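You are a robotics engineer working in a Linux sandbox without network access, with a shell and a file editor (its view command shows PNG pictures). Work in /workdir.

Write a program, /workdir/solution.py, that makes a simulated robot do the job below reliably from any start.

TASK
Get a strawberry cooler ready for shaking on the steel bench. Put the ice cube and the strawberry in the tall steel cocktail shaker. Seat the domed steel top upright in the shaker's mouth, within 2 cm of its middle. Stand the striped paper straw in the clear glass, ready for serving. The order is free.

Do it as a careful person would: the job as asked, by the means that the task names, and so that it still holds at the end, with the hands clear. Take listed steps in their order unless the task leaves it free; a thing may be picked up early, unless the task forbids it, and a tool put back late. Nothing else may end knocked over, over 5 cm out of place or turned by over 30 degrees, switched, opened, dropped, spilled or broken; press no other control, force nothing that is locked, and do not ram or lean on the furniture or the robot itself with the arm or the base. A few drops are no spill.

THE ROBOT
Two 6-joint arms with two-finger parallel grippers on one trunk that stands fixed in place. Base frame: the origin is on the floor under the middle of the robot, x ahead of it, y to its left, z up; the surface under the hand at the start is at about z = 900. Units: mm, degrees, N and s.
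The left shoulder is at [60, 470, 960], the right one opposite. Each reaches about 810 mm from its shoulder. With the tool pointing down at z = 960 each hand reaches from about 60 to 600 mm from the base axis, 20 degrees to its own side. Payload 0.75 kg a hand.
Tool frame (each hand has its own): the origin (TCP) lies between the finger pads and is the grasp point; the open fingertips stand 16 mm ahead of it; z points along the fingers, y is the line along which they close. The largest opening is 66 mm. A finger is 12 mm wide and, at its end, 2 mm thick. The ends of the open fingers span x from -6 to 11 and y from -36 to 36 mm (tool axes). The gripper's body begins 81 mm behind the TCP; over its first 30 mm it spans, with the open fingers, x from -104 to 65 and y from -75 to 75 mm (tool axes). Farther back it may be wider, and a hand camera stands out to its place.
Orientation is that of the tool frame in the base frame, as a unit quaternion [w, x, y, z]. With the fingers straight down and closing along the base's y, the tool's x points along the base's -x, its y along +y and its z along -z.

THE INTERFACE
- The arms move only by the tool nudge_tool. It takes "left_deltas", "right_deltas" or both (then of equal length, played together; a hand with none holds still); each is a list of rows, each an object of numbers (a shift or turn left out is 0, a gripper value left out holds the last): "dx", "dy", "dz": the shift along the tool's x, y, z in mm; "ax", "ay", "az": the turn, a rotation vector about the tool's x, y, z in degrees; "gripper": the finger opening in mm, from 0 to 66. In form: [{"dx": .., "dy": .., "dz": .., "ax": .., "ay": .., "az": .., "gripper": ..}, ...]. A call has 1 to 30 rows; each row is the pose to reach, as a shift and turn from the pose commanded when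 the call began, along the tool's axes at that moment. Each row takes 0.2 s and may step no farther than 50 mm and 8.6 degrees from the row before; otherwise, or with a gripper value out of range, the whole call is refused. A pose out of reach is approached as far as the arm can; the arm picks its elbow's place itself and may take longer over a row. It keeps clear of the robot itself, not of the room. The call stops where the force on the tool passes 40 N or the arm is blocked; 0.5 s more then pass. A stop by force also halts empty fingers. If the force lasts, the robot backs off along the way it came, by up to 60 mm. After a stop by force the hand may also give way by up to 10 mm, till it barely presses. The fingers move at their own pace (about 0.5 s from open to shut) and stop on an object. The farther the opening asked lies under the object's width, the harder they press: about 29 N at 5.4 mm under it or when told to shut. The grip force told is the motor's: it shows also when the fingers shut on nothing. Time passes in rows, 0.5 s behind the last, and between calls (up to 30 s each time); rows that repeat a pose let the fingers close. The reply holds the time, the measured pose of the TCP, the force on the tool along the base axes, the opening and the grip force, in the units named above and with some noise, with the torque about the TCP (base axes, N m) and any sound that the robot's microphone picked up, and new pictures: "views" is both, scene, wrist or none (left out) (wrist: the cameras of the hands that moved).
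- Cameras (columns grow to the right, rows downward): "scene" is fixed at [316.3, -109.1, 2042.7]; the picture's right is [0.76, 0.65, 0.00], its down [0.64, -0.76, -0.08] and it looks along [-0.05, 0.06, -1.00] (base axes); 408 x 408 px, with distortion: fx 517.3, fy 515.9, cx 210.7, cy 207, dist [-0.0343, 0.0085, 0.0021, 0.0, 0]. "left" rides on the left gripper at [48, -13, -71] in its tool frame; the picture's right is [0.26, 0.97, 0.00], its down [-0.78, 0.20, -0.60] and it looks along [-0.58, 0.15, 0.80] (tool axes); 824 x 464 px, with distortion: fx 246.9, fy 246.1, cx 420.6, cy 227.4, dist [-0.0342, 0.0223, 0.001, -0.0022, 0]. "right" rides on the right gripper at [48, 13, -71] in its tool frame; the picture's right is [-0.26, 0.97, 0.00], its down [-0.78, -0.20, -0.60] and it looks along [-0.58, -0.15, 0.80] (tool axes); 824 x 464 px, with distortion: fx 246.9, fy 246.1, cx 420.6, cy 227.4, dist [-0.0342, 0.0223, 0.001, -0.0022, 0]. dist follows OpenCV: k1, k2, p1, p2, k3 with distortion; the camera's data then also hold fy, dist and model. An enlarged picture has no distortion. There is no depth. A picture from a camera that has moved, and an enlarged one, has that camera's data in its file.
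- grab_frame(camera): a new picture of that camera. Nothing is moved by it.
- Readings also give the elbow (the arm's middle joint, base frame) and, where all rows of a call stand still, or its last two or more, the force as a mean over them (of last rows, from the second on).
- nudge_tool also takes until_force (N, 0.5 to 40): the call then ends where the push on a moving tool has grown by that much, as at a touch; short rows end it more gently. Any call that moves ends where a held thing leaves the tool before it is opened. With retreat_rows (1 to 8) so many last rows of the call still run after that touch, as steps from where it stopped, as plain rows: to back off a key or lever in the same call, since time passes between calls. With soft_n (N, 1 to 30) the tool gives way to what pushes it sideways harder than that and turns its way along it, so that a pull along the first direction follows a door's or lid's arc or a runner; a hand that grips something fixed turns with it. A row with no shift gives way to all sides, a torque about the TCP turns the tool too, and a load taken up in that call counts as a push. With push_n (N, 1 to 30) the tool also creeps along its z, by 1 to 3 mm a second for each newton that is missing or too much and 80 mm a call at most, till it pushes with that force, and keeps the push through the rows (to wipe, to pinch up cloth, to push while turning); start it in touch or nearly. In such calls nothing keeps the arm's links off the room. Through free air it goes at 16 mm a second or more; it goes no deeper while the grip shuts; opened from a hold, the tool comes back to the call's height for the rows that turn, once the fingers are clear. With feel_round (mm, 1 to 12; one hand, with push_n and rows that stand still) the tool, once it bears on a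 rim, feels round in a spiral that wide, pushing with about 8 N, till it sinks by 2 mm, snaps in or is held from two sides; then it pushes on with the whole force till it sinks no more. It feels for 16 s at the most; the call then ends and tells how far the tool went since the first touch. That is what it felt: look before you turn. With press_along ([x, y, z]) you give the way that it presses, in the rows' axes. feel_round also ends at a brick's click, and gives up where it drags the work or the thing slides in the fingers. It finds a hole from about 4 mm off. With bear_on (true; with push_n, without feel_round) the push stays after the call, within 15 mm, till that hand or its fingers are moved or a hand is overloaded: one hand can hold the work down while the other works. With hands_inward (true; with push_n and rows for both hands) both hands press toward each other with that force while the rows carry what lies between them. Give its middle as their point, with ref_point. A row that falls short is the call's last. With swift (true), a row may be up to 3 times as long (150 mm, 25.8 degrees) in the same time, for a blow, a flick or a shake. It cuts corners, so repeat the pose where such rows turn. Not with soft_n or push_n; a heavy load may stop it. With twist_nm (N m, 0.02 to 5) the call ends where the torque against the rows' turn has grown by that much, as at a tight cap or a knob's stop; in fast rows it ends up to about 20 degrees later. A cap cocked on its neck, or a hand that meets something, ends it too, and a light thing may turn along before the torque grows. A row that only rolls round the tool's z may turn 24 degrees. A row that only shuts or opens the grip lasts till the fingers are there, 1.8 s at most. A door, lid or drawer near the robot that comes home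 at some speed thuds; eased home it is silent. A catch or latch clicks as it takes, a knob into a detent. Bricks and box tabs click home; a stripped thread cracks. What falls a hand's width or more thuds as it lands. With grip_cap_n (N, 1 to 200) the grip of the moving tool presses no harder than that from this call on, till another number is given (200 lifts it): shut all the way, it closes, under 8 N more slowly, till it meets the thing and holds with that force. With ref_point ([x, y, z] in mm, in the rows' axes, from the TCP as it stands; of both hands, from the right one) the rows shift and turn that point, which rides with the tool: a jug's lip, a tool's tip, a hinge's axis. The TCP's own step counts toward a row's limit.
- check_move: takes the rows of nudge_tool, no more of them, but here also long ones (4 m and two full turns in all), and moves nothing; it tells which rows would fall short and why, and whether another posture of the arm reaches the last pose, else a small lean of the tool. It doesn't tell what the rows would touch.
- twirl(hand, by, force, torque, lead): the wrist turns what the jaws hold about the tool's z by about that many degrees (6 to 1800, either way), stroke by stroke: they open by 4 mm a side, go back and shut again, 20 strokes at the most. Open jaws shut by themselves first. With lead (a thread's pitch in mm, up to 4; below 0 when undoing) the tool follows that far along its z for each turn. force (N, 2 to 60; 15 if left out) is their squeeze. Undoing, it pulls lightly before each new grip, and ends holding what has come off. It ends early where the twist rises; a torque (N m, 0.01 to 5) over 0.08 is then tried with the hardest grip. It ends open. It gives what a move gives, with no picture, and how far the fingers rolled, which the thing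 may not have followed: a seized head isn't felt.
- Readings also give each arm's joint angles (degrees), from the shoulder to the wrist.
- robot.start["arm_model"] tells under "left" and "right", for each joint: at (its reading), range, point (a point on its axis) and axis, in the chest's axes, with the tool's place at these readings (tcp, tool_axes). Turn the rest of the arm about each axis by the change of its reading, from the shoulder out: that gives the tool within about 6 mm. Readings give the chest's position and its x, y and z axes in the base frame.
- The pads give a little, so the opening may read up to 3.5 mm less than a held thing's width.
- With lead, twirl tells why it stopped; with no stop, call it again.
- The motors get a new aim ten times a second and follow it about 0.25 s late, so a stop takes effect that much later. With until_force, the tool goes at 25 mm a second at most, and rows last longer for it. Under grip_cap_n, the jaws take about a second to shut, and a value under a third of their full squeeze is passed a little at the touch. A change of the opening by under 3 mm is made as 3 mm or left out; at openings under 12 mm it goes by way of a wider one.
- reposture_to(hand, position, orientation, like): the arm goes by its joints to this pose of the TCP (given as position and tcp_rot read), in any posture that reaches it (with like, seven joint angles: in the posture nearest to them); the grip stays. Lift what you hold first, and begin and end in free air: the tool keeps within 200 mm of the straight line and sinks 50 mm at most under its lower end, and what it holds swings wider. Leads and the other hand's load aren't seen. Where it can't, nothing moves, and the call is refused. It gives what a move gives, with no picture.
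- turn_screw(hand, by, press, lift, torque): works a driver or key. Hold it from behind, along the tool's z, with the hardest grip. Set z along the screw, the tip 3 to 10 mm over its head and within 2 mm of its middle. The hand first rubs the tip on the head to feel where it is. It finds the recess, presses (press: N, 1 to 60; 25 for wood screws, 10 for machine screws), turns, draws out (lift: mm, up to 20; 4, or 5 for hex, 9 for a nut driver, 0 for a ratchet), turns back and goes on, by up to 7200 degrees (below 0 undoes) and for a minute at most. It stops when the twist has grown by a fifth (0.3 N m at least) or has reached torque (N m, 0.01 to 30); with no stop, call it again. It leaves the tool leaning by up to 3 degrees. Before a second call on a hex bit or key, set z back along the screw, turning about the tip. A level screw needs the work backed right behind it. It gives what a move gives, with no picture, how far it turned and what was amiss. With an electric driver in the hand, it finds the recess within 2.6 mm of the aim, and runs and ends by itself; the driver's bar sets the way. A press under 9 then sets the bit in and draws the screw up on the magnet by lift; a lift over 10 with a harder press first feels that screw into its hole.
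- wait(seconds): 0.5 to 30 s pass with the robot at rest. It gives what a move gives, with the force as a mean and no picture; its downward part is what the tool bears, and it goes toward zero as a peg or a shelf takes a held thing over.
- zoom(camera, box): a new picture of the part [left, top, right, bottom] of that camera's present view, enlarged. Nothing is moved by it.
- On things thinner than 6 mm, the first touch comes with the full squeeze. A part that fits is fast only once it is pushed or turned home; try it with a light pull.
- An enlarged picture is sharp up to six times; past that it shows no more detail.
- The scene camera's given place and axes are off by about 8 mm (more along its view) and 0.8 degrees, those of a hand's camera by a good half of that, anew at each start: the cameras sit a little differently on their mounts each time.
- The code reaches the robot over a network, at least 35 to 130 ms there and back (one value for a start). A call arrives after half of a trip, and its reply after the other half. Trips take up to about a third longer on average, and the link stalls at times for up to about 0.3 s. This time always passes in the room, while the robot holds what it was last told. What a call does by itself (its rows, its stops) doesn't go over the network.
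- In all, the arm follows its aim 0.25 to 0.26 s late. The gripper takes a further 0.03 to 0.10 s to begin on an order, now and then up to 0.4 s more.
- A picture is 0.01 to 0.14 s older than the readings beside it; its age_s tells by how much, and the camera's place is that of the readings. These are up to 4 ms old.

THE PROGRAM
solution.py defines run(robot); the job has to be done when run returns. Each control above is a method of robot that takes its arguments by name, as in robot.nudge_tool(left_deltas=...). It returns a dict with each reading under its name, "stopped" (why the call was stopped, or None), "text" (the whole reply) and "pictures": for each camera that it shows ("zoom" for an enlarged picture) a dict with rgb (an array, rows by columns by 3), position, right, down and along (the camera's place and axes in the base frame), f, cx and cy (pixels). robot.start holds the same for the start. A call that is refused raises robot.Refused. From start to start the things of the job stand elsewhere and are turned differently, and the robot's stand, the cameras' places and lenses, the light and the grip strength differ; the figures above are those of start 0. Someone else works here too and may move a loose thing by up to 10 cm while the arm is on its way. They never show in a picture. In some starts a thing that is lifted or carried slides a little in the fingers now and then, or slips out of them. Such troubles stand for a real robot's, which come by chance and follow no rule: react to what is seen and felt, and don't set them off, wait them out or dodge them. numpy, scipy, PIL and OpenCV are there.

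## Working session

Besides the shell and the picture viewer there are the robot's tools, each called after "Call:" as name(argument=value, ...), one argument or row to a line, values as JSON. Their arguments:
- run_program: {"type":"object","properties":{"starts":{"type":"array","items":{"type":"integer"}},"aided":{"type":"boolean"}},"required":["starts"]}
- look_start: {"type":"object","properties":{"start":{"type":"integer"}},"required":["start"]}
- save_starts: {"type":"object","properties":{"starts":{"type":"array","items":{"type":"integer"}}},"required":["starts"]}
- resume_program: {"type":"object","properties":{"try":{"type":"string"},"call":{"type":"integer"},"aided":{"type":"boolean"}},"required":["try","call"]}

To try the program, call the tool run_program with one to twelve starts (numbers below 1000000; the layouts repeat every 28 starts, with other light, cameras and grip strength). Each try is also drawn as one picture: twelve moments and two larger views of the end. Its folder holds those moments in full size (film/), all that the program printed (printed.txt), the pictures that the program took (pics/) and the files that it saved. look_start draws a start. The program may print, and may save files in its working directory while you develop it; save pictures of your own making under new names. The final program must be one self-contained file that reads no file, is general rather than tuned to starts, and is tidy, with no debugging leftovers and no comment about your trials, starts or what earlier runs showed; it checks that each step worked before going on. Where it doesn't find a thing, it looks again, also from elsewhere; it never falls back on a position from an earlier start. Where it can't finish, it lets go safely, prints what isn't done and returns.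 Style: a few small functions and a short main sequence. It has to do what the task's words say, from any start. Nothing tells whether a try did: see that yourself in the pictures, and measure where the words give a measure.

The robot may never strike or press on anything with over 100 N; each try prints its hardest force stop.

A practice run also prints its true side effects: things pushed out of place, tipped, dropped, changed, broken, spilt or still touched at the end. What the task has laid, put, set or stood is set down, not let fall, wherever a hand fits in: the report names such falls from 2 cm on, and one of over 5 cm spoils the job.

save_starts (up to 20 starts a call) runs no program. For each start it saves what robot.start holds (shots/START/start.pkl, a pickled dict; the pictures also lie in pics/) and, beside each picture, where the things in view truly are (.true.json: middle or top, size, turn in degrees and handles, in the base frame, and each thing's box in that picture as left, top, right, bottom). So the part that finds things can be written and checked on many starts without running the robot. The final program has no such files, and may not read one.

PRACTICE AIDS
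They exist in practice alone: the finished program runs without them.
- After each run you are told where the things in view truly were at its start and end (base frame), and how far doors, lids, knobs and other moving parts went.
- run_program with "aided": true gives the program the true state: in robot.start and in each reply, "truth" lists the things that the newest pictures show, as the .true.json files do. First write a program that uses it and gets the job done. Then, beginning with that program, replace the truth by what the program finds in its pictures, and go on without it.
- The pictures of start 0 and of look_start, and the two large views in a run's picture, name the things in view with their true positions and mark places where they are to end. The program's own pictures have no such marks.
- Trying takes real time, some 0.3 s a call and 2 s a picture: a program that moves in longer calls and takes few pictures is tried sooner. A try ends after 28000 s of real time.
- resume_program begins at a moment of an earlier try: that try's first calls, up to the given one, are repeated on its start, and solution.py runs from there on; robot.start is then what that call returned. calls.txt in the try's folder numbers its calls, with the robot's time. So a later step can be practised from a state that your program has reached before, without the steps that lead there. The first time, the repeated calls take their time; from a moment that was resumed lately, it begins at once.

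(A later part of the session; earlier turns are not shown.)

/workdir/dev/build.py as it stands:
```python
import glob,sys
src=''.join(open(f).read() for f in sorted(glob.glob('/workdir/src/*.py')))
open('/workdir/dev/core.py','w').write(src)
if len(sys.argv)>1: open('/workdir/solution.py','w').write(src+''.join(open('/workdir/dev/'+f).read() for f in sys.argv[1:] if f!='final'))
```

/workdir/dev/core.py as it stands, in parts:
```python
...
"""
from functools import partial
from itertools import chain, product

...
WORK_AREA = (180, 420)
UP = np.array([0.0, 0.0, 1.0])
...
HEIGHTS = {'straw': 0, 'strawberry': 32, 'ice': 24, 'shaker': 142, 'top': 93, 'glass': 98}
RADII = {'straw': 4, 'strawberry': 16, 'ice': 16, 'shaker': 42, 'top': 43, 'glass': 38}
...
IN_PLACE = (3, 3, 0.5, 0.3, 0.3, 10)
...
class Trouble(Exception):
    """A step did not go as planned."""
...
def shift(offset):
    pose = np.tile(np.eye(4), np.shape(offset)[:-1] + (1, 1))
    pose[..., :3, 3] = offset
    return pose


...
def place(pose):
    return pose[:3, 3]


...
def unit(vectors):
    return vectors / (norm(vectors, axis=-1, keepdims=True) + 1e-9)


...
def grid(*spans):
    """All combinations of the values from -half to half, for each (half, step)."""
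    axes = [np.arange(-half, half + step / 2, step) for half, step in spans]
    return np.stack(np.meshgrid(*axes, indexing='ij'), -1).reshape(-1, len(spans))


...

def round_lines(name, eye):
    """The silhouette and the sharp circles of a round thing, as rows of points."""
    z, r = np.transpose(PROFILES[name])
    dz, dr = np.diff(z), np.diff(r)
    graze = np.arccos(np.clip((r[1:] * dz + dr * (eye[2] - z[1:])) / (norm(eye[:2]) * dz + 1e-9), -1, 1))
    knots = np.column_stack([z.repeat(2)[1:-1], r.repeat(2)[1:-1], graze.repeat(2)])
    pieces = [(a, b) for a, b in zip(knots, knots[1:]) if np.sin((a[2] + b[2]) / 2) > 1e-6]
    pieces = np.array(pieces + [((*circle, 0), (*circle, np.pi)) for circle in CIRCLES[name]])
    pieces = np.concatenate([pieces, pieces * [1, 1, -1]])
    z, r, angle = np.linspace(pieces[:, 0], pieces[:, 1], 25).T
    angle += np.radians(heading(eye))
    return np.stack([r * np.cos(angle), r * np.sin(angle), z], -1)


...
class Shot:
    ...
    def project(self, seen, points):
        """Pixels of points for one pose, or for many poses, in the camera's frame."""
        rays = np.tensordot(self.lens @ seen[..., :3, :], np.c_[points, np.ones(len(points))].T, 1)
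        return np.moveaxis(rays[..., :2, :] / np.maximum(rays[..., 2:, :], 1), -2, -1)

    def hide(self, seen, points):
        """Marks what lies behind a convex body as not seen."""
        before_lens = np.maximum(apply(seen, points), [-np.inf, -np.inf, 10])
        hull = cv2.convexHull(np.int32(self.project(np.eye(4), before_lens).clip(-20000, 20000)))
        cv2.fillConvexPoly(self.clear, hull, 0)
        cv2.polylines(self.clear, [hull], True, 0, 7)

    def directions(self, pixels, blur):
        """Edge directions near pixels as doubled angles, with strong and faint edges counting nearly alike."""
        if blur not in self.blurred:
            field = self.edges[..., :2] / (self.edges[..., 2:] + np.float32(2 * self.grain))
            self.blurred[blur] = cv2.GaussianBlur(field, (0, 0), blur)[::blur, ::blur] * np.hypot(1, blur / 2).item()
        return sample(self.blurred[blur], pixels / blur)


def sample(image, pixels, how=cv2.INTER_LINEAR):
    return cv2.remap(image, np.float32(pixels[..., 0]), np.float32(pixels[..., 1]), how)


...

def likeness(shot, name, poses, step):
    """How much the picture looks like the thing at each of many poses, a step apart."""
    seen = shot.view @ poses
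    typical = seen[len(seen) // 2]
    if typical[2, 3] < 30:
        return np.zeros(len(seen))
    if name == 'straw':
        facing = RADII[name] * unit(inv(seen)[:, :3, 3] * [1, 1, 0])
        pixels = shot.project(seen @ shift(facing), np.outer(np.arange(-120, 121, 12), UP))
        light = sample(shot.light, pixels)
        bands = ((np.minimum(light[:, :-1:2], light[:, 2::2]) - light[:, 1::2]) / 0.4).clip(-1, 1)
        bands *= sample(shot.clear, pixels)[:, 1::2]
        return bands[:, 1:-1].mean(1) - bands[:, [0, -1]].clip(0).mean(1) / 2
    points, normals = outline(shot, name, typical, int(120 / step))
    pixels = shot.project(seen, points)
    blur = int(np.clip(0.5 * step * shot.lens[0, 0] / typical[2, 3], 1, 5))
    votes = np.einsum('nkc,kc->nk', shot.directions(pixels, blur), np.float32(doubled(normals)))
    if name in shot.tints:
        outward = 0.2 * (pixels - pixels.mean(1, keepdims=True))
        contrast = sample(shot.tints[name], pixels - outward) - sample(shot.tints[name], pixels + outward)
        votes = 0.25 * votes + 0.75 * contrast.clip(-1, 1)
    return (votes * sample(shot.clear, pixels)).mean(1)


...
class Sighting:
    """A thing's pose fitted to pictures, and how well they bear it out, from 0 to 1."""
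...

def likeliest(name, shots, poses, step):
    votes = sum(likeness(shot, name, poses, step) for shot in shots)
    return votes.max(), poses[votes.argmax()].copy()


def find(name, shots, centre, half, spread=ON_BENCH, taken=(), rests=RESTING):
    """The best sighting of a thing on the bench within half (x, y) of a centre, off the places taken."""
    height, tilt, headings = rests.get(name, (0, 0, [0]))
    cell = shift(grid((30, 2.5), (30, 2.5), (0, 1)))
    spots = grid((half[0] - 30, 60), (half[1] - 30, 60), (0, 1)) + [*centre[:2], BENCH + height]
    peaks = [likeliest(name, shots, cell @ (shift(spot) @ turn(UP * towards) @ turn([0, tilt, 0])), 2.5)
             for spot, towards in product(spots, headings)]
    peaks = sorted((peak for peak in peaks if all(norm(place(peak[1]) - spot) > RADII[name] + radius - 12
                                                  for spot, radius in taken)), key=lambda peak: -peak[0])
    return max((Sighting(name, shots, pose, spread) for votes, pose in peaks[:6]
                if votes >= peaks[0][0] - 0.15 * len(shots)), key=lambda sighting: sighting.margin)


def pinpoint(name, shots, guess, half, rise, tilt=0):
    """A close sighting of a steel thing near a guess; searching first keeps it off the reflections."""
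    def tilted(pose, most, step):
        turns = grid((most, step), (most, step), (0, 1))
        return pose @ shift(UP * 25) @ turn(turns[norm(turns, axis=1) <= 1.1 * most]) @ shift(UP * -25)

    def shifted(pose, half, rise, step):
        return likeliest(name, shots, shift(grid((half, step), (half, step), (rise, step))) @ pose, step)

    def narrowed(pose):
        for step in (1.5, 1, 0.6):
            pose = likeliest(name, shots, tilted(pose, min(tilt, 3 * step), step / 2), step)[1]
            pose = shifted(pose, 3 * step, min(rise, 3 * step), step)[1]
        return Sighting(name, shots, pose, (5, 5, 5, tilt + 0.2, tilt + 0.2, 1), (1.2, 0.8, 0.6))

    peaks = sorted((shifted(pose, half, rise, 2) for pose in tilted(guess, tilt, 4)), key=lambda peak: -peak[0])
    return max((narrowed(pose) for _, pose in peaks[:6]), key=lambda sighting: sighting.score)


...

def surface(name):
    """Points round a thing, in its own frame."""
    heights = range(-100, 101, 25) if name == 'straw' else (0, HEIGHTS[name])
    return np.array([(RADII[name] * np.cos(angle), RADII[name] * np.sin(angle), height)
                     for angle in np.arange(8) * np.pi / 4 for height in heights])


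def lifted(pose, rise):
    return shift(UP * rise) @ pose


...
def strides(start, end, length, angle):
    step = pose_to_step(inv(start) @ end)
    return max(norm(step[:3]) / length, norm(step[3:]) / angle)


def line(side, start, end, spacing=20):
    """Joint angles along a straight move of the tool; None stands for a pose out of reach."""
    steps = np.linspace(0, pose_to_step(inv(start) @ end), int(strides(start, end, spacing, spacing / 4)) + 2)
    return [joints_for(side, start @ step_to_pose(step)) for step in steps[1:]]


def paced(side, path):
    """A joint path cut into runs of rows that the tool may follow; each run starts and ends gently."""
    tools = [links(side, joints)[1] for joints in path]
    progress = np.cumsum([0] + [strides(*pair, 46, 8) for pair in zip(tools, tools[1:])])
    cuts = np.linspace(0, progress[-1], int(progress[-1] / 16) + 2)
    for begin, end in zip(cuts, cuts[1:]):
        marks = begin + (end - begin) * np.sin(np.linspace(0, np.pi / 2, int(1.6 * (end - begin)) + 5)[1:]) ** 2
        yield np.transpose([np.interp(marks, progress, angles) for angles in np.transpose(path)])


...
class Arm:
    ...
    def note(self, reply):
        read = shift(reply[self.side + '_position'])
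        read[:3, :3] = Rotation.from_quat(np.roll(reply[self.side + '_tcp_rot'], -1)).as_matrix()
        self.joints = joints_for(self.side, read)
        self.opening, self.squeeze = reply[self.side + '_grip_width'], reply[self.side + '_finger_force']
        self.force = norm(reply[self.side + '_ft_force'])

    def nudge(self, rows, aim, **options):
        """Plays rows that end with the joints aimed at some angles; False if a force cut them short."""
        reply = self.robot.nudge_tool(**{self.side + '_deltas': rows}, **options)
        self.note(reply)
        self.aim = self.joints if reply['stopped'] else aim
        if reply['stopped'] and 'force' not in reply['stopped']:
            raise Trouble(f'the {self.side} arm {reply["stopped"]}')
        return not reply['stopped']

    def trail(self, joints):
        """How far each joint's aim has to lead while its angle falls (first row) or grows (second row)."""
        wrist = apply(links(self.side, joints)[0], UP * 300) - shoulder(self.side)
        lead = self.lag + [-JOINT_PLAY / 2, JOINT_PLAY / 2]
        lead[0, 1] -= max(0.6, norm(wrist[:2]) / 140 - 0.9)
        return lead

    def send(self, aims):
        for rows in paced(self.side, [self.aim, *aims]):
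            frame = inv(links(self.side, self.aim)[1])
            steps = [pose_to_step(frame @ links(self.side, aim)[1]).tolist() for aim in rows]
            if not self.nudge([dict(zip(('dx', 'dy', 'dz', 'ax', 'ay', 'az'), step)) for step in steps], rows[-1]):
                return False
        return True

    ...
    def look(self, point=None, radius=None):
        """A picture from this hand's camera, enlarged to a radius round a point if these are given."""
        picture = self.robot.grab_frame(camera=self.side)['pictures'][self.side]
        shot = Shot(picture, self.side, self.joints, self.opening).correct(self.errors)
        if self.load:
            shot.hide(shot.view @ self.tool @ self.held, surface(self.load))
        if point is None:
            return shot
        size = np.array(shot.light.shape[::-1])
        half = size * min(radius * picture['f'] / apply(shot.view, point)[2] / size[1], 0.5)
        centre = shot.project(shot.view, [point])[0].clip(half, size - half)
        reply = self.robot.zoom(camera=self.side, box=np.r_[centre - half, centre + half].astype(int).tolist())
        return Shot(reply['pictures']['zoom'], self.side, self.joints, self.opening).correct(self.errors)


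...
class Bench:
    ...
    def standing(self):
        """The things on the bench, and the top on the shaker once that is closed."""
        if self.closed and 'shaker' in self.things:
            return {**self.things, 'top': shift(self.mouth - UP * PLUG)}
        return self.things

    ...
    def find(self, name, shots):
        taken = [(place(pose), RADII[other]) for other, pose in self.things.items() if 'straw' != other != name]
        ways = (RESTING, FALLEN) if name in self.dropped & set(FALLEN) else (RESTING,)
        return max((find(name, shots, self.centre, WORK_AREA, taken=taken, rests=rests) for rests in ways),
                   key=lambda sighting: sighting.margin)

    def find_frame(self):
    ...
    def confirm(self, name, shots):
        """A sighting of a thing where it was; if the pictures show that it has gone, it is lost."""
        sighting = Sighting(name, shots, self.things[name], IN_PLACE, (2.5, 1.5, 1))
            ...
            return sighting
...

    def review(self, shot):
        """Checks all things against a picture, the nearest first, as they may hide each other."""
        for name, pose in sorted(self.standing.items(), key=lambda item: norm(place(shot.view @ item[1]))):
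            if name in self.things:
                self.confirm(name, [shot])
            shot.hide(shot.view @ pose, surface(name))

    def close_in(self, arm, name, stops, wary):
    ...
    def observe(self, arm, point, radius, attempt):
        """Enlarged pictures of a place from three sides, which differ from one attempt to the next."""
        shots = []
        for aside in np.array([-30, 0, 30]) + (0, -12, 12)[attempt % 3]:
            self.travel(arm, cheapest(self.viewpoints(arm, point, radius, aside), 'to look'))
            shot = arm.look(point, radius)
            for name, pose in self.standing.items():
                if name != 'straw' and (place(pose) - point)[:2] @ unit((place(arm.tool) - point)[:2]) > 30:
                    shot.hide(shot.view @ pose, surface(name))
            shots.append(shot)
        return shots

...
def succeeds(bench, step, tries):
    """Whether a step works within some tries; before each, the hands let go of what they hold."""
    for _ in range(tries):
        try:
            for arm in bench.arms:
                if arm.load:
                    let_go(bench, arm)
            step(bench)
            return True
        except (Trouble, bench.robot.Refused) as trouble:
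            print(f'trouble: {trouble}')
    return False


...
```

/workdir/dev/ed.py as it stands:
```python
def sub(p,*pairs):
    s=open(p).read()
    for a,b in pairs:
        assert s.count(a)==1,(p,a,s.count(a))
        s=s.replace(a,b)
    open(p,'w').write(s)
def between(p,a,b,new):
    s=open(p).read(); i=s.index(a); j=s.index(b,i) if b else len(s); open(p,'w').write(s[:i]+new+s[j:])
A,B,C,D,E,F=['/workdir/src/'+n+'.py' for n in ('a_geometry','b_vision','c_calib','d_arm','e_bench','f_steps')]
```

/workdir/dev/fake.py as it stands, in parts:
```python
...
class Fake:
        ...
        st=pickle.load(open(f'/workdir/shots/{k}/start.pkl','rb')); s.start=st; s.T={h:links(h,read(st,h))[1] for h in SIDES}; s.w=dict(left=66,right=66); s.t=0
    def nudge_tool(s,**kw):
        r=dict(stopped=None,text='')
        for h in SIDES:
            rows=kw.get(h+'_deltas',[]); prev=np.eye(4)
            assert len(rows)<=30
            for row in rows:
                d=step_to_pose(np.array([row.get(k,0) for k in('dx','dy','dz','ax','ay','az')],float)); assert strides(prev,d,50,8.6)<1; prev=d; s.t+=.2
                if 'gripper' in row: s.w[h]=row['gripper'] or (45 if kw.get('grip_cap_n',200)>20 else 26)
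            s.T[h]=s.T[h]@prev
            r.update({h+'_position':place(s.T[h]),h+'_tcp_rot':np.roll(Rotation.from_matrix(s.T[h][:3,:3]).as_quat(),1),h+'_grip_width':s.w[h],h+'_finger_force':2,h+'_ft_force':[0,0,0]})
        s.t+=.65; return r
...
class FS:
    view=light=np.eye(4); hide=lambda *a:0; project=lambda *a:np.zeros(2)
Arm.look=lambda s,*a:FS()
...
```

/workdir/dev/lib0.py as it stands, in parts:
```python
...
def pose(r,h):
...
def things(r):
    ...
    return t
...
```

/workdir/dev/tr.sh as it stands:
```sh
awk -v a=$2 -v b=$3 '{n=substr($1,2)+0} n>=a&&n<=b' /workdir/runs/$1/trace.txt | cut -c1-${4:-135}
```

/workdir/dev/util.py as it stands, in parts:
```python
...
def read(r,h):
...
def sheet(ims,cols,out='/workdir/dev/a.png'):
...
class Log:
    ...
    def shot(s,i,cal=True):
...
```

```bash
cd /workdir && sed -n 50,70p dev/util.py; grep -h "find straw\|confirm straw" runs/043_start57/trace.txt | sed -n 5,9p | cut -c1-120;  grep -h "find straw\|confirm straw" runs/043_start61/trace.txt | tail -14 | head -6 | cut -c1-120; for s in 59 66 67 70; do grep -h "find straw\|plan to the straw" runs/043_start$s/trace.txt | cut -c1-120; done
```

```text
        s.L=pickle.load(open((d if '/' in d else '/workdir/runs/'+d)+'/log.pkl','rb')); s.err=s.L['errors']; s.calls=s.L['calls']; s.n=len(s.L['shots'])
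    def shot(s,i,cal=True):
        e=s.L['shots'][i]; pic=dict(e['pic']); pic['rgb']=cv2.imdecode(pic['rgb'],1)
        sh=Shot(pic,e['side'],e['joints'],e['opening']); sh.rgb=cv2.undistort(pic['rgb'],sh.lens,np.array(pic.get('dist',np.zeros(5)),float))
        sh.e=e; sh.things=e['things']; sh.truth=e['truth']; sh.T=truth(e['truth'].values()); sh.id=i
        if e['side'] and cal:
            sh.correct(s.err[e['side']])
            for side,tool,load,held,op in e['arms']:
                if side==e['side'] and load: sh.hide(sh.view@tool@held,surface(load))
        return sh
[116 270s] confirm strawberry [38] score 0.92 vis 1.00 err [1.4 1.  0.3]
[134 304s] find strawberry [39, 40] score 0.90 vis 2.00 err [ 0.2 -0.7  0.4] tilt 0 0
[138 316s] confirm strawberry [41] score 0.92 vis 1.00 err [ 0.9 -0.2  0.4]
[140 318s] confirm strawberry [42] score 0.96 vis 1.00 err [0.9 0.3 0.3]
[142 320s] confirm strawberry [43] score 0.93 vis 1.00 err [1.6 1.1 0.1]
[536 2179s] find straw [197, 198] score 0.72 vis 1.59 err [-21.5  10.5   0.1] tilt 90 90
[538 2192s] find straw [197, 198, 199] score 0.62 vis 2.59 err [-21.5  10.5   0.3] tilt 90 90
[543 2216s] confirm straw [200] score 0.57 vis 1.00 err [-22.1  10.3   0.2]
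[545 2218s] confirm straw [201] score 0.65 vis 1.00 err [-22.6  10.7   0.1]
[547 2219s] confirm straw [202] score 0.67 vis 1.00 err [-21.9  10.5  -0.1]
[549 2221s] confirm straw [203] score 0.76 vis 1.00 err [-21.8  10.6  -0.2]
[37 95s] find strawberry [14, 15, 16] score 0.89 vis 13.76 err [-7.6 -1.6  0.3] tilt 0 0
[214 708s] plan to the strawberry 9.61
[247 770s] find strawberry [95, 96] score 0.83 vis 2.00 err [-0.  -0.6 -0.2] tilt 0 0
[247 770s] plan to the strawberry 8.39
[410 1946s] plan to the straw 9.97
[444 2018s] find straw [162, 163] score 0.73 vis 1.06 err [ 0.3 -1.9  0.3] tilt 90 90
[446 2032s] find straw [162, 163, 164] score 0.71 vis 2.05 err [0.7 0.1 0.1] tilt 90 90
[446 2032s] plan to the straw 11.64
[36 93s] find strawberry [14, 15, 16] score 0.91 vis 12.40 err [-9.8 -2.4 -0.4] tilt 0 0
[215 710s] plan to the strawberry -1.49
[244 764s] find strawberry [95, 96] score 0.95 vis 2.00 err [-0.5 -0.1 -0.1] tilt 0 0
[244 764s] plan to the strawberry -1.51
[425 1973s] plan to the straw 9.09
[444 2017s] plan to the straw 9.07
[483 2076s] find straw [170, 171] score 0.82 vis 1.75 err [ 1.1 -0.1 -0. ] tilt 90 90
[483 2076s] plan to the straw 103.66
[36 94s] find strawberry [14, 15, 16] score 0.87 vis 13.49 err [4.7 1.7 0.4] tilt 0 0
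[110 271s] plan to the strawberry 61.51
[139 327s] find strawberry [41, 42] score 0.89 vis 0.68 err [-1.2  8.   0. ] tilt 108 108
[141 335s] find strawberry [41, 42, 43] score 0.89 vis 1.66 err [0.1 1.3 0.4] tilt 108 108
[141 335s] plan to the strawberry 63.92
[310 1532s] plan to the straw 10.13
[350 1614s] find straw [109, 110] score 0.64 vis 1.69 err [24.4 -1.3 -0.1] tilt 90 90
[350 1614s] plan to the straw 107.81
[36 91s] find strawberry [14, 15, 16] score 0.86 vis 11.76 err [-1.7  2.3 -0.4] tilt 0 0
[87 256s] plan to the strawberry 7.92
[98 287s] find strawberry [35, 36] score 0.87 vis 2.00 err [-1.  -1.1  0.1] tilt 0 0
[98 287s] plan to the strawberry 10.37
[126 334s] find strawberry [41, 42] score 0.27 vis 1.75 err [453.2 -23.  896.1] tilt 108 0
[128 343s] find strawberry [41, 42, 43] score 0.34 vis 2.00 err [ 423.7 -269.8  895.7] tilt 108 0
[130 356s] find strawberry [42, 43, 44] score 0.32 vis 2.88 err [ 426.2 -275.8  896.4] tilt 108 0
[132 365s] find strawberry [43, 44, 45] score 0.39 vis 1.00 err [424.6  71.  900. ] tilt 0 0
[134 376s] find strawberry [44, 45, 46] score 0.21 vis 2.00 err [ 401.7 -121.5  900. ] tilt 0 0
[136 385s] find strawberry [45, 46, 47] score 0.21 vis 2.61 err [ 271.6 -275.1  895.9] tilt 108 0
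[139 401s] find strawberry [46, 47, 48] score 0.23 vis 3.00 err [383.8  12.  899.9] tilt 0 0
[142 415s] find strawberry [47, 48, 49] score 0.23 vis 3.00 err [383.7  13.2 899.9] tilt 0 0
[144 425s] find strawberry [48, 49, 50] score 0.25 vis 2.00 err [455.9  13.4 896. ] tilt 108 0
[146 436s] find strawberry [49, 50, 51] score 0.39 vis 0.94 err [ 429.8 -276.9  895.3] tilt 108 0
[148 448s] find strawberry [50, 51, 52] score 0.44 vis 2.05 err [ 427.3 -273.9  895.4] tilt 108 0
[150 456s] find strawberry [51, 52, 53] score 0.44 vis 2.66 err [ 427.3 -273.9  895.5] tilt 108 0
[152 467s] find strawberry [52, 53, 54] score 0.48 vis 2.52 err [ 428.5 -279.   895.9] tilt 108 0
[154 476s] find strawberry [53, 54, 55] score 0.47 vis 2.51 err [ 425.  -280.8  896.1] tilt 108 0
[157 492s] find strawberry [54, 55, 56] score 0.45 vis 2.54 err [ 429.6 -278.4  895.6] tilt 108 0
[165 517s] find strawberry [59, 60] score 0.36 vis 1.00 err [ 418.7 -275.4  896.1] tilt 108 0
[167 525s] find strawberry [59, 60, 61] score 0.35 vis 2.00 err [ 420.5 -274.9  895.6] tilt 108 0
[169 536s] find strawberry [60, 61, 62] score 0.35 vis 3.00 err [ 420.9 -274.7  895.1] tilt 108 0
[171 544s] find strawberry [61, 62, 63] score 0.26 vis 2.91 err [ 421.1 -275.7  895.1] tilt 108 0
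[173 554s] find strawberry [62, 63, 64] score 0.20 vis 2.60 err [ 278.2 -277.9  896.3] tilt 108 0
[175 563s] find strawberry [63, 64, 65] score 0.20 vis 2.55 err [ 276.8 -270.5  896. ] tilt 108 0
[178 579s] find strawberry [64, 65, 66] score 0.25 vis 3.00 err [382.4   7.7 900.1] tilt 0 0
[181 592s] find strawberry [65, 66, 67] score 0.25 vis 3.00 err [382.7   6.1 900. ] tilt 0 0
[183 601s] find strawberry [66, 67, 68] score 0.21 vis 2.00 err [463.7 -43.4 896.2] tilt 108 0
[185 611s] find strawberry [67, 68, 69] score 0.35 vis 0.96 err [ 424.7 -274.1  895.9] tilt 108 0
[187 622s] find strawberry [68, 69, 70] score 0.43 vis 2.01 err [ 427.1 -278.7  895.9] tilt 108 0
[189 630s] find strawberry [69, 70, 71] score 0.44 vis 2.75 err [ 427.7 -279.6  895.6] tilt 108 0
[191 640s] find strawberry [70, 71, 72] score 0.49 vis 2.49 err [ 427.3 -274.4  895.9] tilt 108 0
[193 649s] find strawberry [71, 72, 73] score 0.48 vis 2.50 err [ 425.  -280.5  896.1] tilt 108 0
[196 666s] find strawberry [72, 73, 74] score 0.46 vis 2.51 err [ 429.8 -278.4  895.5] tilt 108 0
[204 691s] find strawberry [77, 78] score 0.34 vis 1.00 err [ 418.8 -276.1  896.1] tilt 108 0
[206 699s] find strawberry [77, 78, 79] score 0.35 vis 2.00 err [ 424.3 -269.7  895.7] tilt 108 0
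[208 711s] find strawberry [78, 79, 80] score 0.34 vis 3.00 err [ 420.8 -274.9  895.2] tilt 108 0
[210 720s] find strawberry [79, 80, 81] score 0.40 vis 1.00 err [423.5  66.1 900. ] tilt 0 0
[212 730s] find strawberry [80, 81, 82] score 0.21 vis 2.70 err [ 285.6 -275.7  896. ] tilt 108 0
[214 741s] find strawberry [81, 82, 83] score 0.23 vis 1.88 err [ 151.5 -225.1  899.9] tilt 0 0
[217 757s] find strawberry [82, 83, 84] score 0.24 vis 3.00 err [381.5   6.2 900.1] tilt 0 0
[220 771s] find strawberry [83, 84, 85] score 0.26 vis 2.41 err [ 155.3 -260.2  896.2] tilt 108 0
[222 782s] find strawberry [84, 85, 86] score 0.21 vis 2.00 err [463.3 -43.2 896.2] tilt 108 0
[224 793s] find strawberry [85, 86, 87] score 0.39 vis 1.02 err [ 419.8 -273.5  896.2] tilt 108 0
[226 806s] find strawberry [86, 87, 88] score 0.44 vis 2.05 err [ 427.6 -279.2  895.9] tilt 108 0
[228 815s] find strawberry [87, 88, 89] score 0.43 vis 2.84 err [ 427.4 -279.5  895.8] tilt 108 0
[230 827s] find strawberry [88, 89, 90] score 0.48 vis 2.54 err [ 427.1 -274.4  896. ] tilt 108 0
[232 838s] find strawberry [89, 90, 91] score 0.47 vis 2.52 err [ 425.1 -280.8  896.1] tilt 108 0
[235 854s] find strawberry [90, 91, 92] score 0.45 vis 2.55 err [ 429.5 -278.4  895.6] tilt 108 0
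[243 880s] find strawberry [95, 96] score 0.37 vis 1.00 err [ 417.8 -275.8  896.1] tilt 108 0
[245 889s] find strawberry [95, 96, 97] score 0.38 vis 2.00 err [ 423.7 -269.3  895.7] tilt 108 0
[247 902s] find strawberry [96, 97, 98] score 0.33 vis 3.00 err [ 419.4 -275.2  895.7] tilt 108 0
[249 910s] find strawberry [97, 98, 99] score 0.28 vis 3.00 err [ 420.7 -278.   895.8] tilt 108 0
[251 922s] find strawberry [98, 99, 100] score 0.22 vis 2.00 err [ 403.3 -121.5  900.1] tilt 0 0
[253 933s] find strawberry [99, 100, 101] score 0.20 vis 3.00 err [ 402.8 -122.1  900.1] tilt 0 0
[256 950s] find strawberry [100, 101, 102] score 0.23 vis 3.00 err [382.2   9.4 900. ] tilt 0 0
[259 965s] find strawberry [101, 102, 103] score 0.25 vis 3.00 err [382.1   9.5 900. ] tilt 0 0
[261 976s] find strawberry [102, 103, 104] score 0.20 vis 2.50 err [ 153.9 -253.7  896.5] tilt 108 0
[263 986s] find strawberry [103, 104, 105] score 0.39 vis 1.01 err [ 424.9 -274.   896.1] tilt 108 0
[265 999s] find strawberry [104, 105, 106] score 0.44 vis 2.05 err [ 427.7 -279.1  896. ] tilt 108 0
[267 1008s] find strawberry [105, 106, 107] score 0.46 vis 2.79 err [ 427.9 -279.4  895.9] tilt 108 0
[269 1019s] find strawberry [106, 107, 108] score 0.48 vis 2.52 err [ 427.6 -275.1  896. ] tilt 108 0
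[271 1029s] find strawberry [107, 108, 109] score 0.46 vis 2.51 err [ 424.6 -280.3  896. ] tilt 108 0
[274 1047s] find strawberry [108, 109, 110] score 0.41 vis 2.54 err [ 429.4 -278.2  895.6] tilt 108 0
[365 1279s] plan to the straw 9.35
[404 1344s] find straw [140, 141] score 0.69 vis 1.80 err [-0.3 -0.1  0.2] tilt 90 90
[404 1344s] plan to the straw 9.38
```

```bash
cd /workdir/dev && cat > t43.py <<'EOF'
from util import *
ims=[]
for run,ids,after in (('043_start57',(62,63,64),65),('043_start61',(197,198,199),200),('043_start67',(109,110),111)):
    L=Log(run); P=L.shot(after).things['straw']; 
    for i in list(ids)+[after,after+1]:
        s=L.shot(i); poses=P@shift(np.outer([-24,0,24],UP))
        print(run,i,np.round(likeness(s,'straw',poses,2.5),2).tolist(),[round(Sighting('straw',[s],p,IN_PLACE).score,2) for p in poses],round(Sighting('straw',[s],P,IN_PLACE).visible,2))
        if i!=after+1 and len(ims)<12:
            uv=s.project(s.view@P,np.outer([-140,140],UP)); d=(uv[1]-uv[0])/560; n=np.array([-d[1],d[0]])
            A=np.c_[d,n,uv[0]-30*n]; im=cv2.warpAffine(np.ascontiguousarray(s.rgb[...,::-1]),A,(560,60),flags=cv2.WARP_INVERSE_MAP|cv2.INTER_CUBIC)
            for u in s.project(s.view@P,np.outer([-100,100],UP)): x=int((u-uv[0])@d/(d@d)); cv2.line(im,(x,0),(x,12),(0,255,0))
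            ims.append(im)
sheet(ims,2)
EOF
python3 t43.py
```

```text
043_start57 62 [-0.03999999910593033, -0.05000000074505806, -0.07999999821186066] [np.float64(0.02), np.float64(0.02), np.float64(0.01)] 0.96
043_start57 63 [0.7200000286102295, 0.7699999809265137, 0.7699999809265137] [np.float64(0.79), np.float64(0.8), np.float64(0.74)] 0.85
043_start57 64 [0.5099999904632568, 0.8999999761581421, 0.800000011920929] [np.float64(0.46), np.float64(0.69), np.float64(0.64)] 1.0
043_start57 65 [0.5199999809265137, 0.6499999761581421, 0.9399999976158142] [np.float64(0.57), np.float64(0.63), np.float64(0.97)] 0.71
043_start57 66 [0.5199999809265137, 0.6700000166893005, 0.9100000262260437] [np.float64(0.48), np.float64(0.56), np.float64(0.73)] 1.0
043_start61 197 [0.5, 0.49000000953674316, 0.49000000953674316] [np.float64(0.77), np.float64(0.8), np.float64(0.84)] 0.59
043_start61 198 [0.5099999904632568, 0.8799999952316284, 0.8500000238418579] [np.float64(0.48), np.float64(0.68), np.float64(0.63)] 1.0
043_start61 199 [0.6200000047683716, 0.6200000047683716, 0.550000011920929] [np.float64(0.48), np.float64(0.47), np.float64(0.42)] 1.0
043_start61 200 [0.47999998927116394, 0.75, 0.9100000262260437] [np.float64(0.46), np.float64(0.57), np.float64(0.75)] 1.0
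043_start61 201 [0.550000011920929, 0.75, 0.75] [np.float64(0.48), np.float64(0.64), np.float64(0.77)] 1.0
043_start67 109 [0.3799999952316284, 0.3700000047683716, 0.36000001430511475] [np.float64(0.67), np.float64(0.55), np.float64(0.51)] 0.69
043_start67 110 [0.75, 0.8700000047683716, 0.5] [np.float64(0.62), np.float64(0.68), np.float64(0.47)] 1.0
043_start67 111 [0.9800000190734863, 0.6299999952316284, 0.5099999904632568] [np.float64(0.74), np.float64(0.49), np.float64(0.49)] 1.0
043_start67 112 [0.9900000095367432, 0.6299999952316284, 0.5] [np.float64(0.79), np.float64(0.58), np.float64(0.5)] 1.0
```

View /workdir/dev/a.png

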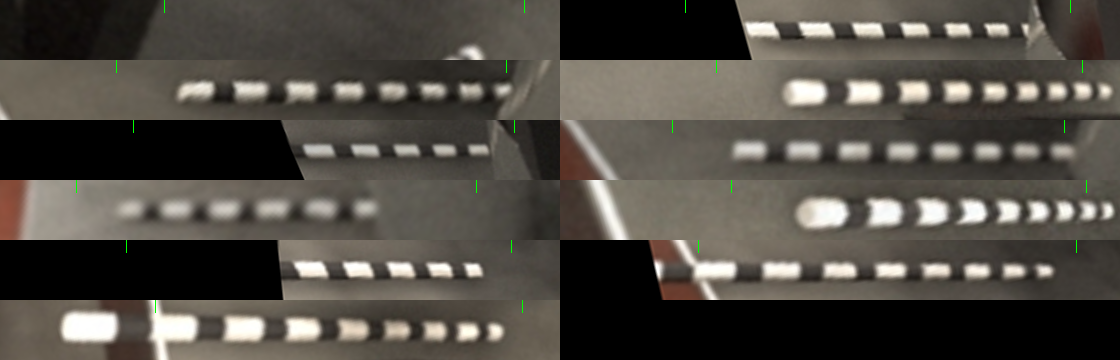

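```bash
cd /workdir && cat > /tmp/e.py <<'EOF'
import sys; sys.path.insert(0,'/workdir/dev')
from ed import *
sub(B,('''    return max((Sighting(name, shots, pose, spread) for votes, pose in peaks[:6]
                if votes >= peaks[0][0] - 0.15 * len(shots)), key=lambda sighting: sighting.margin)
''','''    return best(Sighting(name, shots, pose, spread) for votes, pose in peaks[:6] if votes >= peaks[0][0] - 0.15 * len(shots))


def count_stripes(shots, straw):
    """The best sighting of a straw whose pose may be off by whole stripes, as part of it is hidden."""
    return best(Sighting('straw', shots, straw @ shift(UP * slide), IN_PLACE) for slide in range(-72, 73, 24))
'''),
('''def likeliest(''','''def best(sightings):
    return max(sightings, key=lambda sighting: sighting.margin)


def likeliest('''))
EOF
python3 /tmp/e.py; cd dev; cat > t43.py <<'EOF'
from util import *
def test(L,ids,P,things):
    shots=[L.shot(i) for i in ids]
    for s in shots:
        for n,p in things.items():
            if n!='straw': s.hide(s.view@p,surface(n))
    S=[Sighting('straw',shots,P@shift(UP*k),IN_PLACE) for k in range(-72,73,24)]
    m=np.array([s.margin for s in S]); return m,S[m.argmax()].visible
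for run,ids,after in (('043_start57',(62,63,64),65),('043_start61',(197,198,199),200),('043_start61',(197,198),200),('043_start67',(109,110),111),('043_start66',(170,171),172),('043_start70',(140,141),142)):
    L=Log(run); th=L.shot(after).things; m,v=test(L,ids,th['straw'],th); print(run,(100*m).round(),round(v,1))
out=[]
for run in sorted(glob.glob('/workdir/runs/04[01]_*')):
    L=Log(run); k=[i for i,e in enumerate(L.L['shots']) if e['things']][0]; th=L.shot(k).things
    if 'straw' not in th: continue
    for ids in ((1,2),(1,2,3),(2,3,4),(4,5,6)):
        m,v=test(L,ids,th['straw'],th)
        if v>1.6 and m.max()>0: out.append(int(100*(m[3]-np.delete(m,3).max())))
print(sorted(out))
EOF
python3 t43.py
```

```text
043_start57 [-29. -18. -11.  -8. -13. -25. -30.] 2.5
043_start61 [-31. -18.   6.  12.  18.   4.  -4.] 1.8
043_start61 [-26. -18.  11.  17.  21.   8.   4.] 1.3
043_start67 [-18. -13.  10.   7.  -8. -16. -16.] 1.5
043_start66 [-13.  -8.   5.  28.   9.   7.   1.] 1.8
043_start70 [-29.  -5.  -1.  20.   7.  -1. -19.] 1.5
[-3, 0, 1, 3, 5, 6, 7, 7, 8, 8, 8, 8, 9, 9, 10, 11, 11, 11, 11, 11, 11, 12, 12, 13, 13, 13, 13, 14, 14, 14, 14, 14, 14, 15, 15, 16, 16, 17, 17, 17, 17, 21, 21]
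```

```bash
cd /workdir && cat > /tmp/e.py <<'EOF'
import sys; sys.path.insert(0,'/workdir/dev')
from ed import *
between(B,'def count_stripes(','\n\ndef pinpoint','''def count_stripes(shots, straw):
    """The pose of a straw that may have been sighted whole stripes off, as part of it is hidden."""
    poses = straw @ shift(np.outer(range(-72, 73, 24), UP))
    votes = sum(stripes(shot, shot.view @ poses, 0.35)[:, 1:-1].sum(1) for shot in shots)
    return poses[votes.argmax()]
''')
between(B,"        facing = RADII[name]","        return bands[:, 1:-1]","        bands = stripes(shot, seen)\n")
sub(B,('def likeness(','''def stripes(shot, seen, doubt=0.0):
    """For many poses of the straw, how well each dark stripe shows, and one more beyond each end; 0 where hidden."""
    facing = RADII['straw'] * unit(inv(seen)[:, :3, 3] * [1, 1, 0])
    pixels = shot.project(seen @ shift(facing), np.outer(np.arange(-120, 121, 12), UP))
    light = sample(shot.light, pixels)
    contrast = np.minimum(light[:, :-1:2], light[:, 2::2]) - light[:, 1::2]
    return ((contrast / 0.4).clip(-1, 1) - doubt) * sample(shot.clear, pixels)[:, 1::2]


def likeness('''))
EOF
python3 /tmp/e.py; cd dev; python3 - <<'EOF'
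s=open('t43.py').read()
s=s.replace("""    S=[Sighting('straw',shots,P@shift(UP*k),IN_PLACE) for k in range(-72,73,24)]
    m=np.array([s.margin for s in S]); return m,S[m.argmax()].visible""","""    poses=P@shift(np.outer(range(-72,73,24),UP)); m=sum(stripes(s,s.view@poses,.35)[:,1:-1].sum(1) for s in shots)
    return m,Sighting('straw',shots,poses[m.argmax()],IN_PLACE).visible""").replace('(62,63,64)','(63,64)').replace('v>1.6','v>1.2')
open('t43.py','w').write(s)
EOF
python3 t43.py
```

```text
043_start57 [410. 566. 663. 698. 715. 585. 455.] 1.4
043_start61 [280. 466. 772. 852. 910. 780. 650.] 1.8
043_start61 [190. 320. 585. 618. 650. 585. 520.] 1.3
043_start67 [185. 315. 445. 500. 357. 249. 282.] 1.7
043_start66 [310. 440. 598. 844. 707. 602. 538.] 1.8
043_start70 [115. 380. 580. 780. 671. 564. 404.] 1.5
[-134, -69, -69, -65, -62, -42, -39, -35, -33, -31, -5, -4, 0, 2, 15, 27, 31, 32, 36, 64, 64, 70, 75, 93, 95, 97, 101, 108, 122, 128, 130, 130, 130, 130, 131, 134, 138, 139, 140, 143, 143, 146, 149, 155, 157, 159, 159, 161, 161, 167, 169, 170, 192, 196, 197, 203, 206, 211, 215, 230, 255]
```

```bash
cd /workdir/dev; python3 - <<'EOF'
s=open('t43.py').read()
i=s.index("    poses=P@shift"); j=s.index("for run,ids,after")
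s=s[:i]+"""    poses=P@shift(np.outer(range(-72,73,24),UP)); near=shift(grid((4,2),(4,2),(0,1)))
    b=np.array([stripes(s,s.view@n@poses,.5)[:,1:-1] for s in shots for n in near]); b=np.where(b.any(0),np.where(b==0,-9,b).max(0),0)
    m=b.sum(1)
    if m.argmax()!=3 or np.sort(m)[-2]>m.max()-.15: print(ids,(np.r_[b[0],b[-1,2:]]*100).round().astype(int))
    return m,Sighting('straw',shots,poses[m.argmax()],IN_PLACE).visible
"""+s[j:]
open('t43.py','w').write(s)
EOF
python3 t43.py
```

```text
(63, 64) [-31 -47 -50 -27  50  50  50  50  50  50   0   0   0   0]
043_start57 [ 46. 126. 223. 273. 300. 250. 200.] 1.4
(197, 198, 199) [-48 -45 -46 -35  50  50  50  50  50  50  50   0   0   0]
043_start61 [ 25. 123. 219. 315. 350. 300. 250.] 1.8
(197, 198) [-150  -45  -46  -39   50   50   50   50   50   50   50    0    0    0]
043_start61 [-81. 119. 214. 311. 350. 300. 250.] 1.3
043_start67 [100. 150. 200. 303. 207. 105.  12.] 1.7
043_start66 [192. 242. 326. 400. 310. 213. 163.] 1.8
043_start70 [-52.  61. 200. 400. 298. 196. 104.] 1.5
(4, 5, 6) [-38 -50  50  50  50  50  50  50  50  50  50  50 -47 -50]
(1, 2, 3) [-54 -79  50  50  50  50  50  50  50  50  50 -33 -39 -40]
(2, 3, 4) [-54 -79  50  50  50  50  50  50  50  50  50 -40 -41 -48]
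(1, 2) [   0    0    0 -150   50   50   50   50   50   50   50  -72    0    0]
(1, 2, 3) [-57 -54  50  50  50  50  50  50  50  50  50 -72   0 -48]
(2, 3, 4) [-57 -54  50  50  50  50  50  50  50  50  50 -38 -44 -48]
(1, 2, 3) [-55 -58  50  50  50  50  50  50  50  50  50 -26 -52 -41]
(2, 3, 4) [-55 -58  50  50  50  50  50  50  50  50  50 -44 -52 -41]
(1, 2) [   0    0    0    0 -150   50   50   50   50   50   50  -60    0    0]
(1, 2) [   0    0    0 -150   50   50   50   29   50   50   50  -31  -48  -50]
(1, 2) [   0    0    0    0 -150   50   50   50   50   50   50  -41  -50  -39]
[-119, -89, -58, 0, 0, 0, 0, 0, 0, 0, 32, 33, 33, 37, 41, 50, 50, 50, 50, 52, 52, 54, 54, 54, 57, 57, 57, 63, 63, 63, 64, 67, 67, 67, 72, 77, 80, 80, 80, 81, 81, 85, 85, 87, 87, 87, 88, 89, 89, 91, 92, 92, 92, 93, 94, 94, 95, 95, 98, 99, 99]
```

```bash
cd /workdir && cat > /tmp/e.py <<'EOF'
import sys; sys.path.insert(0,'/workdir/dev')
from ed import *
sub(B,('''    light = sample(shot.light, pixels)
    contrast''','''    light, clear = sample(shot.light, pixels), sample(shot.clear, pixels)
    contrast'''),("- doubt) * sample(shot.clear, pixels)[:, 1::2]","- doubt) * clear[:, :-1:2] * clear[:, 2::2]"))
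EOF
python3 /tmp/e.py;cd /workdir/dev; python3 - <<'EOF'
s=open('t43.py').read()
i=s.index("    poses=P@shift"); j=s.index("for run,ids,after")
s=s[:i]+"""    sl=shift(np.outer(range(-72,73,24),UP)); poses=P@sl
    m1=sum(stripes(s,s.view@poses,.35)[:,1:-1].sum(1) for s in shots)
    m2=sum(stripes(s,s.view@Sighting('straw',[s],P,(5,5,5,3,3,3)).pose@sl,.5)[:,1:-1].clip(-.5).sum(1) for s in shots)
    m3=sum(stripes(s,s.view@poses,.5)[:,1:-1].clip(-.5).sum(1) for s in shots)
    return np.array([m1,m2,m3]),Sighting('straw',shots,P,IN_PLACE).visible
"""+s[j:]
s=s.replace("print(run,(100*m).round(),round(v,1))","print(run,m.argmax(1),np.diff(np.sort(m))[:,-1])").replace("out.append(int(100*(m[3]-np.delete(m,3).max())))","out.append((100*(m[:,3]-np.delete(m,3,1).max(1))).astype(int))").replace("print(sorted(out))","print(len(out),np.sort(out,0)[:16].T)")
open('t43.py','w').write(s)
EOF
python3 t43.py
```

```text
043_start57 [4 4 4] [0.2 0.3 0.3]
043_start61 [4 4 4] [0.6 0.8 0.9]
043_start61 [4 4 4] [0.3 0.4 0.5]
043_start67 [2 2 2] [0.8 1.  1. ]
043_start66 [3 3 3] [1. 1. 1.]
043_start70 [3 3 3] [1.1 1.  1. ]
61 [[  0   0  43  64  64  64  65  65  65  69  70  72  75  78  90  92]
 [  0   0  50  50  50  50  50  50  50  96  96  97  97  99 100 100]
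 [  0   0  50  50  50  50  50  50  50  90  95  97  98  99  99  99]]
```

```bash
cd /workdir && cat > /tmp/e.py <<'EOF'
import sys; sys.path.insert(0,'/workdir/dev')
from ed import *
between(B,'def count_stripes(','\n\ndef pinpoint','''def count_stripes(shots, straw):
    """The pose of a straw that may have been sighted whole stripes off, as part of it is hidden."""
    poses = straw @ shift(np.outer([0, -24, 24, -48, 48, -72, 72], UP))
    votes = sum(stripes(shot, shot.view @ poses, 0.5)[:, 1:-1].clip(-0.5).sum(1) for shot in shots)
    return poses[votes.argmax()]
''')
sub(A,("from functools import partial\n","from copy import copy\nfrom functools import partial\n"))
sub(B,('''    def directions(''','''    def without(self, things):
        """A copy in which some things, given by name and pose, hide what lies behind them."""
        shot = copy(self)
        shot.clear = self.clear.copy()
        for name, pose in things.items():
            shot.hide(self.view @ pose, surface(name))
        return shot

    def directions('''),
('''def round_lines(''','''def surface(name):
    """Points round a thing, in its own frame."""
    heights = range(-100, 101, 25) if name == 'straw' else (0, HEIGHTS[name])
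    return np.array([(RADII[name] * np.cos(angle), RADII[name] * np.sin(angle), height)
                     for angle in np.arange(8) * np.pi / 4 for height in heights])


def round_lines('''))
between(D,'def surface(','def lifted(','')
sub(D,("            shot.hide(shot.view @ self.tool @ self.held, surface(self.load))\n","            shot = shot.without({self.load: self.tool @ self.held})\n"),
('''def paced(side, path):
    """A joint path cut into runs of rows that the tool may follow; each run starts and ends gently."""''','''def paced(side, path, speed):
    """A joint path cut into runs of rows, at a share of the top speed; each run starts and ends gently."""'''),
("[strides(*pair, 46, 8) for pair in zip(tools, tools[1:])])","[strides(*pair, 46 * speed, 8) for pair in zip(tools, tools[1:])])"),
("paced(self.side, [self.aim, *aims])","paced(self.side, [self.aim, *aims], 0.4 if self.load else 1)"))
sub(E,('''        return max((find(name, shots, self.centre, WORK_AREA, taken=taken, rests=rests) for rests in ways),
                   key=lambda sighting: sighting.margin)
''','''        sighting = best(find(name, shots, self.centre, WORK_AREA, taken=taken, rests=rests) for rests in ways)
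        if name == 'straw':
            sighting.pose = count_stripes([shot.without(self.standing) for shot in shots], sighting.pose)
        return sighting
'''),
('''                self.confirm(name, [shot])
            shot.hide(shot.view @ pose, surface(name))
''','''                self.confirm(name, [shot])
            shot = shot.without({name: pose})
'''),
('''            shot = arm.look(point, radius)
            for name, pose in self.standing.items():
                if name != 'straw' and (place(pose) - point)[:2] @ unit((place(arm.tool) - point)[:2]) > 30:
                    shot.hide(shot.view @ pose, surface(name))
            shots.append(shot)
''','''            nearer = {name: pose for name, pose in self.standing.items()
                      if name != 'straw' and (place(pose) - point)[:2] @ unit((place(arm.tool) - point)[:2]) > 30}
            shots.append(arm.look(point, radius).without(nearer))
'''))
EOF
python3 /tmp/e.py; sh dev/tr.sh 043_start66 436 444; sh dev/tr.sh 042_start66 718 723; sh dev/tr.sh 042_start66 745 749; sh dev/tr.sh 043_start66 465 471
```

```text
[436 2007s] move left [219.  48. 916.] h1 l0 off [-0.2 -0.6 -1.5] [-6.0, 14.7, -0.2]
[437 2007s] confirm straw [165] score 0.82 vis 1.00 err [0.8 0.7 1.1]
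[438 2009s] grip left 18.20 -> 17.00 0.20
[439 2010s] grip left 10.50 -> 10.10 0.00
[440 2011s] grip left 18.73 -> 18.90 0.10
[441 2013s] grip left 11.90 -> 12.00 0.00
[442 2014s] grip left 18.30 -> 18.10 0.00
[443 2016s] grip left 11.10 -> 10.90 0.00
[444 2017s] STOP stopped in row 3 (left hand): the held thing left the tool; the commanded pose is now the measured one
[444 2017s] TROUBLE the left arm stopped in row 3 (left hand): the held thing left the tool; the commanded pose is now the measured one
[444 2017s] plan to the straw 9.07
[718 1873s] grip left 10.80 -> 10.70 0.00
[719 1874s] grip left 7.05 -> 7.30 4.70
[721 1877s]   SLID straw [-0.4  2.2 -0. ] in tool [-2.1  0.9  0. ] tilt 90 grip 7.30 4.00
[721 1877s] move left [326. 101. 930.] h-111 l0 off [ 0.2 -0.3  0. ] [-2.0, 0.0, -10.7]
[723 1881s] STOP stopped in row 4 (left hand): the held thing left the tool; the commanded pose is now the measured one
[723 1881s] TROUBLE the left arm stopped in row 4 (left hand): the held thing left the tool; the commanded pose is now the measured one
[748 1935s] grip left 10.50 -> 10.90 0.10
[749 1936s] STOP stopped in row 3 (left hand): the held thing left the tool; the commanded pose is now the measured one
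[749 1936s] TROUBLE the left arm stopped in row 3 (left hand): the held thing left the tool; the commanded pose is now the measured one
[749 1936s] plan to the straw 136.28
[466 2045s] move left [217.  48. 929.] h170 l0 off [-0.5 -1.   1.4] [-1.7, 0.6, -9.7]
[468 2048s] move left [217.  48. 957.] h170 l0 off [-1.2  0.4 -0.6] [-1.9, 0.3, -9.9]
[470 2051s] plan into the glass 0.95
[471 2054s]    heard: thud
[471 2054s]   SLID straw [  -8.4    3.5 -173.4] in tool [ 57.2 -22.4 162.5] tilt 90 grip 21.60 0.00
[471 2054s] INJECT straw 11 from [ 351.5   26.4 1077.4]
```

```bash
cd /workdir && cat > /tmp/e.py <<'EOF'
import sys; sys.path.insert(0,'/workdir/dev')
from ed import *
between(D,'    def nudge(','    def trail(','''    def nudge(self, rows, aim, **options):
        """Plays rows that end with the joints aimed at some angles; gives why they were cut short, if they were."""
        reply = self.robot.nudge_tool(**{self.side + '_deltas': rows}, **options)
        self.note(reply)
        self.aim = self.joints if reply['stopped'] else aim
        return reply['stopped']

''')
sub(D,('''    def send(self, aims):
''','''    def send(self, aims):
        """Aims the joints along a path; False if a force cut that short."""
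'''),
('''            if not self.nudge([dict(zip(('dx', 'dy', 'dz', 'ax', 'ay', 'az'), step)) for step in steps], rows[-1]):
                return False
''','''            stopped = self.nudge([dict(zip(('dx', 'dy', 'dz', 'ax', 'ay', 'az'), step)) for step in steps], rows[-1])
            if stopped and 'force' in stopped:
                return False
            if stopped:
                raise Trouble(f'the {self.side} arm {stopped}')
'''))
sub(F,("        except (Trouble, bench.robot.Refused) as trouble:\n            print(f'trouble: {trouble}')","        except (Trouble, bench.robot.Refused) as trouble:\n            print(f'trouble: {trouble}')"))
EOF
python3 /tmp/e.py; cd dev; sed -i "s/view=light=np.eye(4); hide=lambda \*a:0;/view=light=np.eye(4); without=lambda s,*a:s;/" fake.py; grep -q "def wait" fake.py || sed -i "s/^    def nudge_tool(s,\*\*kw):/    def wait(s,**k): return s.nudge_tool()\n&/" fake.py; python3 fake.py 3 7:2; cd ..; python3 dev/build.py trace.py
```

```text
3  16 shots [88s] ice:15(h75 l10)e103 haker:6(h50 l35)e80d5 in:5 berry:10(h45 l30)e109 haker:6(h50 l35)e80d5 in:5 top:2(h19 l40)e125 haker:0(h50 l40)e74 strawL:10(h2 l15)e86 glass:1(h-60 l90)e130 313s [-42, -56, -99, -37]
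7:2 ice [ 59. -53.] 16 shots [86s] ice:22(h44 l20)e92 haker:19(h30 l55)e67d-2 in:8 berry:20(h55 l20)e79 haker:19(h30 l55)e67d-2 in:8 top:13(h46 l65)e99 haker:2(h20 l65)e69 strawL:8(h-3 l33)e67 glass:1(h-60 l72)e97 326s [-90, -61, -99, 10]
```

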